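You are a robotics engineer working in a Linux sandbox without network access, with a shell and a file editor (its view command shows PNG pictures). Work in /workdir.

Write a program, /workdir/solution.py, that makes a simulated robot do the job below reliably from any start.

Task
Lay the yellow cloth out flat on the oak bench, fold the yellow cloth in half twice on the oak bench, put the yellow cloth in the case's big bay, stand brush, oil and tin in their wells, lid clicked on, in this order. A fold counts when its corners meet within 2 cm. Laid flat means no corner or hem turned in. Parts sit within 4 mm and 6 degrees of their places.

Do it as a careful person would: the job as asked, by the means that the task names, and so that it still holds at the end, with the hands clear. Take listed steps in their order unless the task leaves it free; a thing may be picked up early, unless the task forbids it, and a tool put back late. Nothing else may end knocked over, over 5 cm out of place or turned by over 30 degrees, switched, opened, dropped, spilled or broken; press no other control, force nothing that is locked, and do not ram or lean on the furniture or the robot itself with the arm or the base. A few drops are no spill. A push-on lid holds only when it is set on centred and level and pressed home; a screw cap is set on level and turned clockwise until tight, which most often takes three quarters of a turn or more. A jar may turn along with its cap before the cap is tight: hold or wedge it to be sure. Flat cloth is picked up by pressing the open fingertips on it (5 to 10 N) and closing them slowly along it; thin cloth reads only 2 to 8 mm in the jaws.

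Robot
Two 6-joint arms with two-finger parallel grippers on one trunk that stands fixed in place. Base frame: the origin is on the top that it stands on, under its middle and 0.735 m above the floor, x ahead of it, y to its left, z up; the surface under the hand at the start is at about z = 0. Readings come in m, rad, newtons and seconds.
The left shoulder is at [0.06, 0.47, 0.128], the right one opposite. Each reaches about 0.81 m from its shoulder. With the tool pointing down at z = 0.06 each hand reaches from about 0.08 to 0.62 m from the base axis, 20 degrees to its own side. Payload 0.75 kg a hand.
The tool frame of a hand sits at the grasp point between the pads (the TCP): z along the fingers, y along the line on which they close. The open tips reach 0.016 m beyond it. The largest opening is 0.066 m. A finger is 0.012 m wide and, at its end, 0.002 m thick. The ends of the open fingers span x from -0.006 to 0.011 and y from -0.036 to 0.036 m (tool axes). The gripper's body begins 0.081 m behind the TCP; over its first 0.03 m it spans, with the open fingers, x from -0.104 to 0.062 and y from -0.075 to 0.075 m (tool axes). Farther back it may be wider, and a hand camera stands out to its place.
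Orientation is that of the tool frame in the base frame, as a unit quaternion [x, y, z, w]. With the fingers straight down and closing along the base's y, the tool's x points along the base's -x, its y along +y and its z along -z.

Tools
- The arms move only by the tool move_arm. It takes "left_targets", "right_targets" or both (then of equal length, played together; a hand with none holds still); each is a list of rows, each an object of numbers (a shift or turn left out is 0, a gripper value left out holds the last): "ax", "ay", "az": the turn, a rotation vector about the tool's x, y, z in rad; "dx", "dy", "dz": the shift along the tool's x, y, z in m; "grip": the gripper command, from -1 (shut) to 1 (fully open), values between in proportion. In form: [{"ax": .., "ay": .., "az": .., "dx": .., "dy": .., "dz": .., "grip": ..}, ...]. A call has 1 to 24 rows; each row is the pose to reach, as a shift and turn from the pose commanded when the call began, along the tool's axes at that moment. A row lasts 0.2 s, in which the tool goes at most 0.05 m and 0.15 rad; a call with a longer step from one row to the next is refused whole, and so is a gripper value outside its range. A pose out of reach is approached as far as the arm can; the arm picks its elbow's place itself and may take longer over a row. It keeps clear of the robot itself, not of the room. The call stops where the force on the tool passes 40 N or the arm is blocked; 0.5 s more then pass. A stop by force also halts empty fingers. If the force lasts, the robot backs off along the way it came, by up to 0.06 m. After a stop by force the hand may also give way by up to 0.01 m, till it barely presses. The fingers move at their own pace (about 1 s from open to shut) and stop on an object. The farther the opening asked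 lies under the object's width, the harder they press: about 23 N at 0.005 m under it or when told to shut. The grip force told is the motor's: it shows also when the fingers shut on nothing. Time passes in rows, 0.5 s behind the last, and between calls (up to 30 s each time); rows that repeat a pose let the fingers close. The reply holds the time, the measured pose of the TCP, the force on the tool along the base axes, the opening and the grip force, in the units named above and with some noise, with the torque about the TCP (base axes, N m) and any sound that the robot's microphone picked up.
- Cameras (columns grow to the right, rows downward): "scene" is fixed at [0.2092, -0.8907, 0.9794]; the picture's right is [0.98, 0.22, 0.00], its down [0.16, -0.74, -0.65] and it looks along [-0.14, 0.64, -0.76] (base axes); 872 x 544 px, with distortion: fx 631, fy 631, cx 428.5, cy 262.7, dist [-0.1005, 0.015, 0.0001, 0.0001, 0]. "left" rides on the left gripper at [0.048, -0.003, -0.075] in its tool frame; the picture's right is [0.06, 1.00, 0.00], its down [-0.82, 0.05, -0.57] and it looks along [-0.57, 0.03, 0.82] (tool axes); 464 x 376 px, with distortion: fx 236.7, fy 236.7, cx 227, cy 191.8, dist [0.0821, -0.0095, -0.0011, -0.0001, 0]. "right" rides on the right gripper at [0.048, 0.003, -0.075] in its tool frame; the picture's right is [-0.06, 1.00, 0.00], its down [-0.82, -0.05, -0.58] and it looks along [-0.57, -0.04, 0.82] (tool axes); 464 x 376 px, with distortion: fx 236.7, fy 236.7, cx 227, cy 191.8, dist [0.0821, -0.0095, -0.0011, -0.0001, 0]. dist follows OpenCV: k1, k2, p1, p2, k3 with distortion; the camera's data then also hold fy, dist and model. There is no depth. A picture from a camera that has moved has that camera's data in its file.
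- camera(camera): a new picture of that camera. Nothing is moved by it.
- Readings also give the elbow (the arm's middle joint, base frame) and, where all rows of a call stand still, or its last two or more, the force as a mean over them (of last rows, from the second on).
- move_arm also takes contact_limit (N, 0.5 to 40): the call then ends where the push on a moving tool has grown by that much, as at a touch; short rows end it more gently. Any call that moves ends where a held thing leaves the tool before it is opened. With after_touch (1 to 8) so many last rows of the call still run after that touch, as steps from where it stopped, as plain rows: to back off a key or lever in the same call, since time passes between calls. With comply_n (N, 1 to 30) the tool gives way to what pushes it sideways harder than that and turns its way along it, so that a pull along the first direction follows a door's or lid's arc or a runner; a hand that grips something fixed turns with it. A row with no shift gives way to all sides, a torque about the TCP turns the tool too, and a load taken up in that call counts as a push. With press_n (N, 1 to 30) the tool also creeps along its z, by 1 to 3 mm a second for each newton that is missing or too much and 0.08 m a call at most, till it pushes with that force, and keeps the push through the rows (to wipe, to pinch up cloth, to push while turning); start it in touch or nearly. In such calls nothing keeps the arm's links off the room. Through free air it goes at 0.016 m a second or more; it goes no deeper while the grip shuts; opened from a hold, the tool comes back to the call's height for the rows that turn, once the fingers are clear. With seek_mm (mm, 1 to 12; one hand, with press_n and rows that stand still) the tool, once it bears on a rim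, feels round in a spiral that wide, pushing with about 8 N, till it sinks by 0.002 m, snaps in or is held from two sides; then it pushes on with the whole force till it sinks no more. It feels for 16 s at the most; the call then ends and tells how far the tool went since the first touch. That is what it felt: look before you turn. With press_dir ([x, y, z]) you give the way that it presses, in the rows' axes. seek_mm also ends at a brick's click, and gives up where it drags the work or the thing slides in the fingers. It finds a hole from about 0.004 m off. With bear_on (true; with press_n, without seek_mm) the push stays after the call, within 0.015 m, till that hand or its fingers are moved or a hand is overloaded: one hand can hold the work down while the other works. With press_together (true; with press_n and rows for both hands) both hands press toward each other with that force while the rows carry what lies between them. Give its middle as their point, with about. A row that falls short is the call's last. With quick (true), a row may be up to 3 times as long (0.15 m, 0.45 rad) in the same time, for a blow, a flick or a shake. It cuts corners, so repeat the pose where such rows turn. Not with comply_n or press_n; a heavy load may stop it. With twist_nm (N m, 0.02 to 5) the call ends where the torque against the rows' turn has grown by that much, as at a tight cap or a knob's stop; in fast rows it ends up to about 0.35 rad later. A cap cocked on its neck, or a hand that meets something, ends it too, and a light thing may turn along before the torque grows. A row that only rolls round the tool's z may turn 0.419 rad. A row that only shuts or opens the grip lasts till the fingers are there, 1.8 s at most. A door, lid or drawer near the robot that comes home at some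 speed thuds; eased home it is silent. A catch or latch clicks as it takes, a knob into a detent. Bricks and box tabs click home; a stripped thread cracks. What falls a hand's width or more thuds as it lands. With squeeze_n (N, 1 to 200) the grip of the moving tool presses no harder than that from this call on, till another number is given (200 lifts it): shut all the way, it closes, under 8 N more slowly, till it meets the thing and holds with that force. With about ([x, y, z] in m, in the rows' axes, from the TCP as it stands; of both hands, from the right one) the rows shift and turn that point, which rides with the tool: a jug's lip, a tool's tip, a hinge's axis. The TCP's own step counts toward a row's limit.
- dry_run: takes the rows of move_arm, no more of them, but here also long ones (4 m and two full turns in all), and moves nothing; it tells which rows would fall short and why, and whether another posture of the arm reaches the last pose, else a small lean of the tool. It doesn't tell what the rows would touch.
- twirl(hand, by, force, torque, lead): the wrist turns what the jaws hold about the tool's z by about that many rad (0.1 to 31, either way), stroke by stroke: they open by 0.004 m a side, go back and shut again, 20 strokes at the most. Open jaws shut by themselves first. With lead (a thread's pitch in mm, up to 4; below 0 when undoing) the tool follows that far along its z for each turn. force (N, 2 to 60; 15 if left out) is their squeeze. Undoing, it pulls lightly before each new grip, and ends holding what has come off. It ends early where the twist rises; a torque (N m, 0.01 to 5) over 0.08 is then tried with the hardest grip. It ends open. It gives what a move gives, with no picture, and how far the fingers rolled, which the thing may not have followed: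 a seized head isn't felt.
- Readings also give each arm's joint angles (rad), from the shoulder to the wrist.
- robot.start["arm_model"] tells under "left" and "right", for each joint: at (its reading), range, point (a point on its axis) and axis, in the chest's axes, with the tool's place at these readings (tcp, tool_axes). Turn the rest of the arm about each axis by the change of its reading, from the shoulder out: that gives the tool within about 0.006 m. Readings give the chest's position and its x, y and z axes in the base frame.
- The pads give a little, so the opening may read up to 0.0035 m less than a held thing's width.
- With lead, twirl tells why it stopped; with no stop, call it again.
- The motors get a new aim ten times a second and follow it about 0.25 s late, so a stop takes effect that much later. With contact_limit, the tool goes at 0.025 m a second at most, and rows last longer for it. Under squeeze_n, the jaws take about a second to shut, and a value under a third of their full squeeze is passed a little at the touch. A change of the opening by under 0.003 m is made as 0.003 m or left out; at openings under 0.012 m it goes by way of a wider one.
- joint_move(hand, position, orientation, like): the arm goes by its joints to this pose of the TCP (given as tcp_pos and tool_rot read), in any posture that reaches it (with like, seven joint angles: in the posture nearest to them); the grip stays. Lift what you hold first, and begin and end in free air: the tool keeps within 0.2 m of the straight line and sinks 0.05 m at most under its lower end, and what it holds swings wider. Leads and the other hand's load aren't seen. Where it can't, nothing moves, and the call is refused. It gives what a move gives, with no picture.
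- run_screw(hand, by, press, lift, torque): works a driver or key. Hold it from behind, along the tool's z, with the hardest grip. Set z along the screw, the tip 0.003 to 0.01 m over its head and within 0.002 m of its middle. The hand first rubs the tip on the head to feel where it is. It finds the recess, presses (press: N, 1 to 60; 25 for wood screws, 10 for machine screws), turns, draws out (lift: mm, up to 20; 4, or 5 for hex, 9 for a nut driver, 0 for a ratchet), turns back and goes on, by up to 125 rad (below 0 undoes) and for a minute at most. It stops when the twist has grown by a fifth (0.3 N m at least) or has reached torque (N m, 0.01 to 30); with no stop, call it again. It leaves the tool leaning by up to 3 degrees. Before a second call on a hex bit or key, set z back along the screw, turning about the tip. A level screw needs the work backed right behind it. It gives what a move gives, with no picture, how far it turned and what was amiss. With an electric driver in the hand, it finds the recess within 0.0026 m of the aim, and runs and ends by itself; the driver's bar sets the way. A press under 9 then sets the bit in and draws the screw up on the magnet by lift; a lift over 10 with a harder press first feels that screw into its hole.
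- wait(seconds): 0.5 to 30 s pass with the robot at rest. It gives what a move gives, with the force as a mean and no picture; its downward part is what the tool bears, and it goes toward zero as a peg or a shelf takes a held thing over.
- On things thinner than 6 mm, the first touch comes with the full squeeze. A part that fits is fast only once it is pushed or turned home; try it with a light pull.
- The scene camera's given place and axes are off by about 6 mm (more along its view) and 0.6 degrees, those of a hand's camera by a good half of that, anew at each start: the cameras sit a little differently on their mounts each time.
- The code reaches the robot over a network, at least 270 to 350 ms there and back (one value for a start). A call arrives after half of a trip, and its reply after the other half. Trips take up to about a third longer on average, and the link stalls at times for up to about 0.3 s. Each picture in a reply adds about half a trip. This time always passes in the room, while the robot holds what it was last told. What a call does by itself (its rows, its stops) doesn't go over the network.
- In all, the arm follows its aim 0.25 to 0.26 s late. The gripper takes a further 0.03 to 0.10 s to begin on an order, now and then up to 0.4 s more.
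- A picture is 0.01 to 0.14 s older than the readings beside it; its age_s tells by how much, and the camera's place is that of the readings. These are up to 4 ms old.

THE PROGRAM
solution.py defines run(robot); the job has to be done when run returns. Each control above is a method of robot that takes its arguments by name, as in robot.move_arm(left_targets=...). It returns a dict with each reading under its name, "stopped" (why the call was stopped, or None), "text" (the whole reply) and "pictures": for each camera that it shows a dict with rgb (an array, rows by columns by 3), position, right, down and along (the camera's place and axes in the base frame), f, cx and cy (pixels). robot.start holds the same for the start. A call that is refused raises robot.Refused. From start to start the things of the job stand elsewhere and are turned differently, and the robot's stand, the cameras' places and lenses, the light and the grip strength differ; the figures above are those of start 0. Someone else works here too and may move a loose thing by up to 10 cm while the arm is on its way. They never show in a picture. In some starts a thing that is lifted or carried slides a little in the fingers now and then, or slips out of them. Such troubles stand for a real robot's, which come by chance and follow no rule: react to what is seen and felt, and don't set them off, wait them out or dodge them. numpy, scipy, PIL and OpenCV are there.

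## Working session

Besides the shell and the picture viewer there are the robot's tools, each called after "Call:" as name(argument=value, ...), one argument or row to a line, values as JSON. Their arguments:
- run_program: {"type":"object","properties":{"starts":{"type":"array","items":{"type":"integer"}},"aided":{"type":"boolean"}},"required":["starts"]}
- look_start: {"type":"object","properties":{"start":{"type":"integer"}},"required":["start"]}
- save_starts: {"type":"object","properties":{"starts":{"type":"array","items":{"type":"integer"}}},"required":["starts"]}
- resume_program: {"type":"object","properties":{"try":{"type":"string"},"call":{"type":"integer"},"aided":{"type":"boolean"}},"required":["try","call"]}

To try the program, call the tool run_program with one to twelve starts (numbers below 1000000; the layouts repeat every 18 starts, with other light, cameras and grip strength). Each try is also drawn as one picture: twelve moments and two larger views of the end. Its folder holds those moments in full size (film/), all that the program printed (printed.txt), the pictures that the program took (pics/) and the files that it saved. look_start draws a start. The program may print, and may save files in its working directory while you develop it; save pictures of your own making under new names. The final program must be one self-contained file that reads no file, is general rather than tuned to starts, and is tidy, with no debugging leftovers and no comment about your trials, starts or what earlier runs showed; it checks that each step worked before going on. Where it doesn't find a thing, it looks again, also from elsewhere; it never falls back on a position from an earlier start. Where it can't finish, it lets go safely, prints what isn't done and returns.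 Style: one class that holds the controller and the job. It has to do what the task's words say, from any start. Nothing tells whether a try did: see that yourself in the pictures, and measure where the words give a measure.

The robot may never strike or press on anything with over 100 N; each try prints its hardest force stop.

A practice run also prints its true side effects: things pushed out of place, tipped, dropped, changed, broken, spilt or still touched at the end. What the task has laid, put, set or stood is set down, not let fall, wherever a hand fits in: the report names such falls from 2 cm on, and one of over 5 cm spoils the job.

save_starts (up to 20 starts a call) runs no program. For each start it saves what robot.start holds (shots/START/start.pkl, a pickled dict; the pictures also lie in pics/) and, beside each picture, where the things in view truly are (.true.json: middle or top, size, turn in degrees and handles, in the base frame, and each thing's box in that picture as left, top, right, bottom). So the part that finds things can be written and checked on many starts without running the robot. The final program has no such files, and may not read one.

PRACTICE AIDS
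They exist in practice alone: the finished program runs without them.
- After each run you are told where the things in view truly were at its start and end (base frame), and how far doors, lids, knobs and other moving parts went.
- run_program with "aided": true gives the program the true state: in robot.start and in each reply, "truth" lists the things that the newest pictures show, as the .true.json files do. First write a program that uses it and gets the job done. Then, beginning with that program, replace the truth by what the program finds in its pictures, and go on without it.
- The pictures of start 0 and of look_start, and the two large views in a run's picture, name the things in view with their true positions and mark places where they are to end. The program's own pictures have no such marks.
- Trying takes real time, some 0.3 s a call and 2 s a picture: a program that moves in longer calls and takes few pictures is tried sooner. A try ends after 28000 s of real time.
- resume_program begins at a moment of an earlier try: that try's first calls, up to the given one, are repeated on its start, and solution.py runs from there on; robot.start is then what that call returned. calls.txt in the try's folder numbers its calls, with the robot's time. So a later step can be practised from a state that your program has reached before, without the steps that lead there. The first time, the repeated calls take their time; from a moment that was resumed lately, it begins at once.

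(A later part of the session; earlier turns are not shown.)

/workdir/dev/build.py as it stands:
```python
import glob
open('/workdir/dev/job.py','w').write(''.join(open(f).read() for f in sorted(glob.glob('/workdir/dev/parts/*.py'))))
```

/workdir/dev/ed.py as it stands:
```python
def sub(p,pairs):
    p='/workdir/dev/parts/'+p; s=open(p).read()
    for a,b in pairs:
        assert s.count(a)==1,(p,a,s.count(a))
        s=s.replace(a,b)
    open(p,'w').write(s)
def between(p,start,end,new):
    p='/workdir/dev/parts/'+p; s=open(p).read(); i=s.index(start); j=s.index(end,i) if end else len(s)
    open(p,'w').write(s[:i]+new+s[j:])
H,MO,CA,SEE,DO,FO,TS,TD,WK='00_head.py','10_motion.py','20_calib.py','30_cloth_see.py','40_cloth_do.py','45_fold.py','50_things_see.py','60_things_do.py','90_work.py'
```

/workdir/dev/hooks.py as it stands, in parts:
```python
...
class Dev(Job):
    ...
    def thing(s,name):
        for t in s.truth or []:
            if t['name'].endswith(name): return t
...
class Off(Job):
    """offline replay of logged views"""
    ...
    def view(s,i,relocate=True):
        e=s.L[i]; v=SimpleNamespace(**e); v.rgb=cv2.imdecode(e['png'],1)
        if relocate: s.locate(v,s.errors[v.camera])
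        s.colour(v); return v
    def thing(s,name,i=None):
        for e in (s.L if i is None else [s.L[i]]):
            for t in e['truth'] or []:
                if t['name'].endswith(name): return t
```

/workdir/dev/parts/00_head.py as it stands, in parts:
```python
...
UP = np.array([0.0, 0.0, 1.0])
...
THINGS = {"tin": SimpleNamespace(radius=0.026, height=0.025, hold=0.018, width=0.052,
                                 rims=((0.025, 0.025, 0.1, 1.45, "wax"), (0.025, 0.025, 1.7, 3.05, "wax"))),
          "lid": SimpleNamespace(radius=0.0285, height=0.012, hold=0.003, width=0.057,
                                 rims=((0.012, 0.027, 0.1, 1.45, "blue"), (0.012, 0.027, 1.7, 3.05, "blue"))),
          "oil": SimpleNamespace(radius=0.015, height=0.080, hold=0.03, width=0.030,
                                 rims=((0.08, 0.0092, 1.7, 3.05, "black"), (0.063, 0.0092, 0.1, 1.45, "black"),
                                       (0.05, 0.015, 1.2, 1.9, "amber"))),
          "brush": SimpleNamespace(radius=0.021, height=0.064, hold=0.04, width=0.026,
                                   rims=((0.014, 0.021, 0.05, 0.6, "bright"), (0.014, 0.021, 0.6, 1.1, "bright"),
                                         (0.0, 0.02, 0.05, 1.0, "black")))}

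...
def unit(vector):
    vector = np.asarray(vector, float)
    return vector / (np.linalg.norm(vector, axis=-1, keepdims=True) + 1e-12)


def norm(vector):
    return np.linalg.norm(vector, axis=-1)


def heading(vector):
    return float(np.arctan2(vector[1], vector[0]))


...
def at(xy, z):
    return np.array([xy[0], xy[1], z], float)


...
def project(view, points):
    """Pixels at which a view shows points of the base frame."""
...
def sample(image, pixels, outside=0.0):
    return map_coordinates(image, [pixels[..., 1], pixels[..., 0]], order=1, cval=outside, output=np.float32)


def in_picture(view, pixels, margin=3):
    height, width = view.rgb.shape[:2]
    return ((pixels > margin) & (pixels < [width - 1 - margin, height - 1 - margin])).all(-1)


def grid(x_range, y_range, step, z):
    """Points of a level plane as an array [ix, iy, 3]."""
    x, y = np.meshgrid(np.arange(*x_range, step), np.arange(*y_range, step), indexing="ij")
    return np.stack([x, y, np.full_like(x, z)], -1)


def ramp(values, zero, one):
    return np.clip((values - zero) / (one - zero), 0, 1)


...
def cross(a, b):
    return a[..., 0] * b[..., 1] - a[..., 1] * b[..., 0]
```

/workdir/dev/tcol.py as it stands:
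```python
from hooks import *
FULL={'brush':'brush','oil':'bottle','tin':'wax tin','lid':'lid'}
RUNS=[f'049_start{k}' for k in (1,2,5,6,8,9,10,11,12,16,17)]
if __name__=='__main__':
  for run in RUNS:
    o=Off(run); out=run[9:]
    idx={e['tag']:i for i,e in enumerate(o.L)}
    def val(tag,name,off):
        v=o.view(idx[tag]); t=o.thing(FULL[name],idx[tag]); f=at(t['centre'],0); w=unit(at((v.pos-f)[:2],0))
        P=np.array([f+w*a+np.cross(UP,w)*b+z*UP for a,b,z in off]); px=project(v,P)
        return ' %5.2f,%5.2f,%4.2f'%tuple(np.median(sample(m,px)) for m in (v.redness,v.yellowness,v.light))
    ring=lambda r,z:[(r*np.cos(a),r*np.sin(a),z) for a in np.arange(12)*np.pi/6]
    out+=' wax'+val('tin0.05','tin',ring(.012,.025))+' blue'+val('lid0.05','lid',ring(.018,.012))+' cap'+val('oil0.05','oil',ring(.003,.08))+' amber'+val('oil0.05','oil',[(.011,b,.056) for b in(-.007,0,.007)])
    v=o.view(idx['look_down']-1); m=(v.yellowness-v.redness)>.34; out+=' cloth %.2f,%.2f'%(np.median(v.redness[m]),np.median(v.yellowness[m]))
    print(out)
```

View /workdir/tmp/a.png

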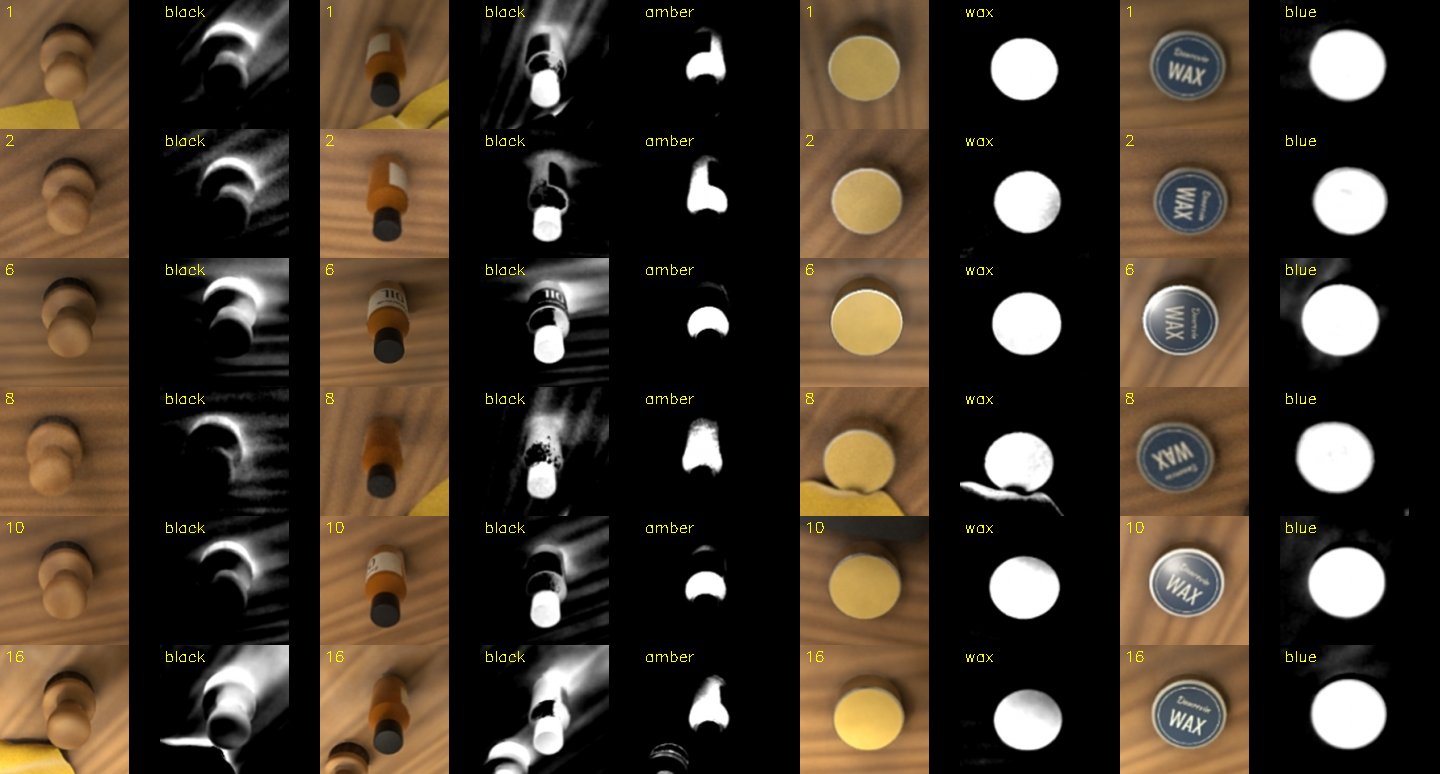

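```bash
cd /workdir/dev; cat > parts/50_things_see.py <<'EOF'

    # ------------------------------------------------------------------ seeing the things

    @staticmethod
    def tone(view, name):
        """How much each pixel of a view has one of the things' tones."""
        light, redness, yellowness = view.light, view.redness, view.yellowness
        if name == "wax":
            return ramp(light, 0.9, 1.3) * ramp(yellowness, 0.55, 0.35) * ramp(yellowness - redness, 0.04, 0.16)
        if name == "blue":
            return ramp(redness + yellowness, -0.15, -0.6) * ramp(light, 0.2, 0.4)
        if name == "grey":
            return ramp(redness + yellowness, 0.0, -0.25) * ramp(light, 0.9, 0.6)
        if name == "amber":
            return ramp(redness, 0.02, 0.2) * ramp(yellowness, 0.15, 0.5)
        foreign = ramp(yellowness, 0.25, 0.45) + ramp(yellowness, -0.25, -0.45)
        return np.log(light + 0.05) * (1.5 if name == "bright" else -1.5) - foreign

    def rate(self, view, name, feet, band):
        """How well a thing that stood at each of these places would match a view, from 0 to 1.

        Each of its rims has to have its tone `band` inside it, and not outside it.
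        """
        toward = np.arctan2(*(view.pos - feet)[:, 1::-1].T)
        ratings, showing = [], []
        for z, radius, first, last, tone in THINGS[name].rims:
            if tone not in view.tones:
                view.tones[tone] = self.tone(view, tone)
            angles = toward[:, None, None] + np.outer([1, -1], np.linspace(first, last, 7))
            outward = np.stack([np.cos(angles), np.sin(angles), 0 * angles], -1)
            inner, outer = (project(view, feet[:, None, None] + z * UP + (radius + way * band) * outward) for way in (-1, 1))
            seen = in_picture(view, outer) & (sample(view.fingers, outer) + sample(view.fingers, inner) == 0)
            contrast = np.minimum(sample(view.tones[tone], inner) - sample(view.tones[tone], outer), 1.0)
            ratings.append((contrast * seen).sum(-1) / np.maximum(seen.sum(-1), 1))
            showing.append(seen.mean(-1))
        ratings, showing = np.hstack(ratings), np.hstack(showing)
        mean = (ratings * showing).sum(1) / np.maximum(showing.sum(1), 0.1)
        return mean, np.where(showing > 0.4, ratings, 1.0).min(1), showing.mean(1)
EOF
python3 - <<'EOF'
from ed import *
sub(H,[('''((0.08, 0.0092, 1.7, 3.05, "black"), (0.063, 0.0092, 0.1, 1.45, "black"),''','''((0.08, 0.0092, 1.7, 3.05, "grey"), (0.063, 0.0092, 0.1, 1.45, "grey"),'''),('(0.0, 0.02, 0.05, 1.0, "black")','(0.0, 0.02, 0.05, 1.0, "dark")')])
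EOF
python3 build.py
cat > tgeo.py <<'EOF'
# radial position of the best contrast for each rim, about the true place (after removing the common offset)
from tcol import *
import collections
res=collections.defaultdict(list)
for run in RUNS:
  o=Off(run); idx={e['tag']:i for i,e in enumerate(o.L)}
  line=run[9:]+' case '+str(((o.case[:2]-[.24,-.29])*1e3).round(1))
  for name in THINGS:
    for tag in ('0.05','0.0'):
      i=idx[name+tag]; v=o.view(i); f=at(o.thing(FULL[name],i)['centre'],0)
      G=(f+grid((-.012,.012),(-.012,.012),.0005,0)).reshape(-1,3)
      m,mn,sh=o.rate(v,name,G,0.0012); k=m.argmax(); w=unit((v.pos-f)[:2]); d=(G[k]-f)[:2]-(o.case[:2]-[.24,-.29])
      line+=' %s(%4.1f,%4.1f|%.2f %.2f)'%(name[0],d@w*1e3,cross(w,d)*1e3,m[k],mn[k]); res[name+tag].append([d@w*1e3,cross(w,d)*1e3,m[k],mn[k]])
  print(line)
for k,r in res.items(): print(k,np.mean(r,0).round(2),np.std(r,0).round(2))
EOF
python3 tgeo.py
```

```text
1 case [-2.6  1.4] t(-1.0,-1.8|0.53 0.07) t(-0.2,-1.6|0.81 0.58) l(-2.3,-1.6|0.60 0.51) l(-3.1,-0.2|0.71 0.56) o(-1.9,-3.2|0.55 0.00) o(-1.3,-2.3|0.63 0.07) b(-2.5,-3.2|0.82 0.65) b(-1.9,-2.4|0.48 -0.29)
2 case [ 3.1 -4.4] t( 0.5,-2.6|0.45 0.03) t( 1.4,-2.1|0.61 0.38) l(-1.7,-8.7|0.63 0.47) l(-1.7,-8.7|0.79 0.61) o( 1.1,-6.9|0.61 0.00) o(-0.4,-6.9|0.65 0.00) b( 0.7,-5.4|0.80 0.65) b( 1.4,-5.5|0.55 -0.02)
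5 case [ 3.3 -4.3] t(-4.1,-1.9|0.73 0.68) t(-4.9,-1.8|0.64 0.27) l(-7.9,-2.1|0.61 0.44) l(-7.9,-2.0|0.54 0.32) o(-2.9,-0.7|0.63 0.00) o(-4.0,-0.8|0.66 0.01) b(-3.5,-0.8|0.86 0.75) b(-2.4,-0.6|0.73 0.39)
6 case [-4.8  1.5] t(-1.8,-0.6|0.62 0.39) t(-14.0, 9.6|0.02 0.00) l(-0.4,-0.7|0.54 0.23) l(-1.3,-0.2|0.57 0.36) o(-2.5,-2.0|0.63 0.00) o(-1.6,-1.7|0.67 0.08) b(-2.2,-2.6|0.90 0.69) b(-1.2,-2.0|0.32 -0.54)
8 case [-8.6 -0.3] t(-10.0,-3.6|0.75 0.39) t(-9.9,-2.2|0.64 0.36) l(-11.5, 4.3|0.46 0.17) l(-10.5, 6.4|0.42 0.00) o(-6.2,-6.8|0.60 0.00) o(-5.6,-5.2|0.63 0.00) b(-13.3, 7.0|0.64 0.35) b(-11.4, 7.7|0.54 -0.22)
9 case [1.  2.9] t(-3.7,-1.7|0.94 0.90) t(-2.5,-0.8|0.67 0.63) l( 0.3,-1.8|0.54 0.15) l(-1.4,-1.5|0.61 0.36) o(-1.5, 0.5|0.63 0.00) o(-1.0, 1.3|0.60 0.00) b(-0.5,-4.5|0.71 0.42) b(-0.5,-2.4|0.48 0.19)
10 case [0.  1.9] t(-1.2, 1.6|0.96 0.93) t(-1.1, 2.1|0.70 0.45) l(-1.9,-1.5|0.50 0.12) l(-2.6,-1.7|0.52 0.16) o(-3.8, 0.6|0.60 0.00) o(-2.8, 1.3|0.71 0.19) b(-2.3, 0.6|0.79 0.36) b(-1.0, 1.6|0.49 -0.03)
11 case [-3.6  0.7] t(-2.3,-1.4|0.83 0.66) t(-1.3, 0.5|0.43 0.00) l(-0.4,-1.3|0.61 0.52) l( 0.1,-0.3|0.70 0.53) o(-5.3, 0.1|0.62 0.00) o(-4.8, 1.6|0.67 0.04) b(-2.8, 0.1|0.78 0.65) b(-2.0, 1.0|0.41 -0.14)
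12 case [ 1.1 -0.3] t(-2.1,-7.5|0.53 0.10) t(-0.8,-6.5|0.77 0.53) l(-4.4,-3.5|0.45 0.19) l(-5.6,-2.7|0.47 0.18) o(-8.3,-3.3|0.62 0.00) o(-8.7,-2.0|0.66 0.12) b(-8.0,-1.7|0.85 0.64) b(-6.4,-0.7|0.74 0.39)
16 case [2.3 0.6] t(-1.9,-1.8|0.90 0.80) t(-1.9,-1.8|0.66 0.50) l(-1.0,-1.6|0.73 0.65) l(-1.6,-1.7|0.77 0.67) o(-1.9,-1.3|0.57 0.00) o(-2.5,-2.1|0.60 0.10) b(-1.4,-1.7|0.85 0.56) b(-0.4,-1.2|0.35 -0.07)
17 case [2.1 0.3] t(-7.9,-5.3|0.96 0.92) t(-8.4,-4.3|0.89 0.82) l(-0.3,-6.5|0.46 0.08) l(-1.0,-5.3|0.60 0.33) o(-8.3,-2.1|0.60 0.00) o(-7.9,-1.6|0.64 0.00) b(-7.1,-2.8|0.81 0.69) b(-5.9,-1.8|0.64 0.18)
tin0.05 [-3.24 -2.41  0.74  0.53] [2.98 2.29 0.18 0.34]
tin0.0 [-3.96 -0.81  0.62  0.41] [4.58 3.92 0.22 0.24]
lid0.05 [-2.87 -2.28  0.56  0.32] [3.54 3.13 0.09 0.19]
lid0.0 [-3.33 -1.65  0.61  0.37] [3.14 3.51 0.12 0.2 ]
oil0.05 [-3.75 -2.28  0.61  0.  ] [2.81 2.49 0.02 0.  ]
oil0.0 [-3.68 -1.67  0.65  0.06] [2.65 2.5  0.03 0.06]
brush0.05 [-3.91 -1.36  0.8   0.58] [3.86 3.17 0.07 0.14]
brush0.0 [-2.89 -0.58  0.52 -0.02] [3.47 3.19 0.13 0.27]
```

```bash
cd /workdir/dev; cat > tgeo2.py <<'EOF'
from tcol import *
import collections
def prof(o,v,f,z,r,a,b,tone,band=0.001):
    t=heading(v.pos-f); ang=t+np.outer([1,-1],np.linspace(a,b,7)).ravel(); out=np.c_[np.cos(ang),np.sin(ang),0*ang]
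    im=v.tones.get(tone); 
    if im is None: im=v.tones[tone]=o.tone(v,tone)
    return (sample(im,project(v,f+z*UP+(r-band)*out))-sample(im,project(v,f+z*UP+(r+band)*out))).mean()
R=collections.defaultdict(list)
THINGS['oil'].rims=((0.08, 0.0092, 1.3, 3.05, "grey"),)
for run in RUNS:
  o=Off(run); idx={e['tag']:i for i,e in enumerate(o.L)}
  for name in THINGS:
      i=idx[name+'0.05']; v=o.view(i); f=at(o.thing(FULL[name],i)['centre'],0)
      G=(f+grid((-.015,.015),(-.015,.015),.0005,0)).reshape(-1,3)
      f=G[o.rate(v,name,G,0.002)[0].argmax()]
      if name=='oil':
        R['capr'].append([prof(o,v,f,.08,r,1.3,3.05,'grey') for r in np.arange(.007,.013,.0005)])
        R['capz'].append([prof(o,v,f,z,.0095,.1,1.0,'grey') for z in np.arange(.054,.078,.002)])
        for z in (.046,.05,.054,.058): R[f'amb{z}'].append([prof(o,v,f,z,r,1.2,1.9,'amber') for r in np.arange(.011,.017,.0005)])
      if name=='tin': R['tin'].append([prof(o,v,f,.025,r,0.1,3.05,'wax') for r in np.arange(.022,.028,.0005)])
      if name=='lid': R['lid'].append([prof(o,v,f,.012,r,0.1,3.05,'blue') for r in np.arange(.025,.031,.0005)])
      if name=='brush':
        R['b1'].append([prof(o,v,f,z,.021,0.05,1.0,'bright') for z in np.arange(.008,.026,.0015)])
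        R['b2'].append([prof(o,v,f,0,r,0.05,1.0,'dark') for r in np.arange(.017,.023,.0005)])
        for z in (.055,.06): R[f'knob{z}'].append([prof(o,v,f,z,r,0.05,1.0,'bright') for r in np.arange(.009,.015,.0005)])
for k,r in R.items(): print(k,np.mean(r,0).round(2),np.min(r,0).max().round(2))
EOF
python3 tgeo2.py
```

```text
tin [ 0.05  0.15  0.34  0.55  0.69  0.72  0.6   0.41  0.23  0.1   0.02 -0.   -0.01] 0.52
lid [0.05 0.11 0.19 0.3  0.43 0.57 0.65 0.61 0.48 0.3  0.15 0.07] 0.55
capr [0.06 0.24 0.47 0.65 0.75 0.69 0.51 0.32 0.17 0.06 0.01 0.  ] 0.66
capz [0.   0.   0.   0.   0.   0.   0.   0.01 0.09 0.12 0.15 0.37] 0.18
amb0.046 [-0.   -0.    0.    0.04  0.13  0.31  0.56  0.73  0.78  0.67  0.43  0.23  0.09] 0.47
amb0.05 [-0.01 -0.01  0.01  0.04  0.13  0.35  0.65  0.84  0.83  0.63  0.33  0.11  0.02] 0.47
amb0.054 [-0.03 -0.01  0.05  0.17  0.33  0.53  0.67  0.69  0.57  0.36  0.18  0.06  0.01] 0.42
amb0.058 [-0.01  0.06  0.16  0.28  0.37  0.43  0.44  0.39  0.3   0.19  0.09  0.03  0.01] 0.3
b1 [0.01 0.2  0.4  0.62 0.8  0.89 0.86 0.73 0.61 0.53 0.5  0.47] 0.74
b2 [-0.54 -0.46 -0.37 -0.2   0.07  0.4   0.73  0.93  0.95  0.81  0.59  0.39] 0.55
knob0.055 [0.13 0.14 0.16 0.17 0.19 0.22 0.23 0.25 0.24 0.21 0.16 0.11] 0.09
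knob0.06 [0.05 0.07 0.1  0.12 0.13 0.15 0.16 0.18 0.19 0.21 0.22 0.23] 0.09
```

```bash
cd /workdir/dev; python3 - <<'EOF'
from ed import *
sub(H,[('''((0.025, 0.025, 0.1, 1.45, "wax"), (0.025, 0.025, 1.7, 3.05, "wax"))''','''((0.025, 0.0244, 0.1, 1.45, "wax"), (0.025, 0.0244, 1.7, 3.05, "wax"))'''),
('''((0.012, 0.027, 0.1, 1.45, "blue"), (0.012, 0.027, 1.7, 3.05, "blue"))''','''((0.012, 0.0281, 0.1, 1.45, "blue"), (0.012, 0.0281, 1.7, 3.05, "blue"))'''),
('''((0.08, 0.0092, 1.7, 3.05, "grey"), (0.063, 0.0092, 0.1, 1.45, "grey"),
                                       (0.05, 0.015, 1.2, 1.9, "amber"))''','''((0.08, 0.009, 1.3, 3.05, "grey"), (0.05, 0.0147, 1.2, 1.9, "amber"))'''),
('''((0.014, 0.021, 0.05, 0.6, "bright"), (0.014, 0.021, 0.6, 1.1, "bright"),
                                         (0.0, 0.02, 0.05, 1.0, "dark"))''','''((0.0157, 0.021, 0.05, 0.6, "bright"), (0.0157, 0.021, 0.6, 1.1, "bright"),
                                         (0.0, 0.0208, 0.05, 1.0, "dark"))''')])
EOF
python3 build.py
cat > tdet2.py <<'EOF'
from tcol import *
t0=time.time()
for run in RUNS:
  o=Off(run); line=run[9:]
  G=grid((-.08,.53),(-.12,.58),.003,0).reshape(-1,3); G=G[(norm(G[:,:2])>.07)&(norm(G[:,:2]-[.06,.47])>.08)]
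  vs=[o.view(i) for i,e in enumerate(o.L) if e['tag']=='look_down']
  for name in THINGS:
    f=at(o.thing(FULL[name])['centre'],0); near=norm(G-f)<.02; line+='  '+name[0]+':'
    fb=0
    for v in vs:
      ok=in_picture(v,project(v,G))&((G-v.pos)@v.rot[:,2]>.1)&(norm(G-v.pos)<.55); g=G[ok]; n=near[ok]
      m,mn,sh=o.rate(v,name,g,0.0025); s=(m+mn)/2*(sh>.7)
      line+=' %.2f'%(s[n].max() if n.any() else 0)
      if s[~n].max()>fb: fb=s[~n].max(); fp=g[~n][s[~n].argmax()]
    line+=' F%.2f'%fb+('(%d,%d)'%tuple(fp[:2]*100) if fb>.25 else '')
  print(line,flush=True)
print(time.time()-t0)
EOF
python3 tdet2.py
```

```text
1  t: 0.00 0.00 0.66 F0.27(30,2)  l: 0.79 0.08 0.00 F0.28(0,21)  o: 0.00 0.00 0.82 F0.13  b: 0.63 0.63 0.42 F0.42(23,42)
2  t: 0.00 0.00 0.98 F0.17  l: 0.86 0.63 0.00 F0.09  o: 0.00 0.00 0.13 F0.13  b: 0.00 0.08 0.76 F0.48(28,13)
5  t: 0.00 0.00 0.57 F0.24  l: 0.88 0.75 0.00 F0.25  o: 0.00 0.00 0.88 F0.14  b: 0.00 0.00 0.06 F0.38(27,-2)
6  t: 0.00 0.00 0.65 F0.27(38,0)  l: 0.00 0.00 0.67 F0.16  o: 0.81 0.97 0.00 F0.13  b: 0.10 0.94 0.00 F0.56(8,9)
8  t: 0.11 0.00 0.64 F0.18  l: 0.63 0.88 0.22 F0.13  o: 0.00 0.00 0.81 F0.17  b: 0.09 0.76 0.00 F0.47(31,37)
9  t: 0.00 0.97 0.81 F0.18  l: 0.06 0.00 0.73 F0.08  o: 0.00 0.00 0.00 F0.12  b: 0.00 0.00 0.01 F0.49(38,23)
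10  t: 0.00 0.00 0.00 F0.18  l: 0.00 0.00 0.67 F0.05  o: 0.00 0.82 0.00 F0.13  b: 0.61 0.84 0.84 F0.44(46,23)
11  t: 0.77 0.05 0.96 F0.18  l: 0.00 0.81 0.00 F0.35(24,25)  o: 0.00 0.00 0.87 F0.12  b: 0.00 0.00 0.38 F0.53(24,26)
12  t: 0.00 0.00 0.84 F0.18  l: 0.71 0.00 0.00 F0.09  o: 0.10 0.00 0.76 F0.12  b: 0.01 0.21 0.86 F0.42(29,6)
16  t: 0.99 0.00 0.00 F0.29(29,6)  l: 0.00 0.97 0.80 F0.09  o: 0.09 0.00 0.97 F0.15  b: 0.66 0.18 0.65 F0.48(23,6)
17  t: 0.00 0.00 0.00 F0.31(31,4)  l: 0.00 0.00 0.71 F0.09  o: 0.30 0.81 0.00 F0.14  b: 0.00 0.08 0.94 F0.48(23,5)
27.385895013809204
```

```bash
cd /workdir/dev; python3 -c "
from tcol import *
for r in (0,1,5,6):
  o=Off(f'032_start{r}'); print(r,[(i,e['tag']) for i,e in enumerate(o.L) if e['tag'] in ('held','over well','seated')])"
```

```text
0 [(19, 'held'), (22, 'over well'), (23, 'seated'), (26, 'held'), (29, 'over well'), (30, 'seated'), (33, 'held'), (36, 'over well'), (37, 'seated'), (40, 'held'), (43, 'over well'), (44, 'seated')]
1 [(19, 'held'), (22, 'over well'), (23, 'seated'), (26, 'held'), (29, 'over well'), (30, 'seated'), (33, 'held'), (36, 'over well'), (37, 'seated'), (40, 'held'), (43, 'over well'), (44, 'seated')]
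5 [(20, 'held'), (23, 'over well'), (24, 'seated'), (27, 'held'), (30, 'over well'), (31, 'seated'), (34, 'held'), (37, 'over well'), (38, 'seated'), (41, 'held'), (44, 'over well'), (45, 'seated')]
6 [(20, 'held'), (23, 'over well'), (24, 'seated'), (27, 'held'), (30, 'over well'), (31, 'seated'), (34, 'held'), (37, 'over well'), (38, 'seated'), (41, 'held'), (44, 'over well'), (45, 'seated')]
```

```bash
cd /workdir/dev; python3 show.py 032_start5 "[20,23,24,27,30,31,34,37,38,41,44,45]" 3 464
```

```text
(no output)
```

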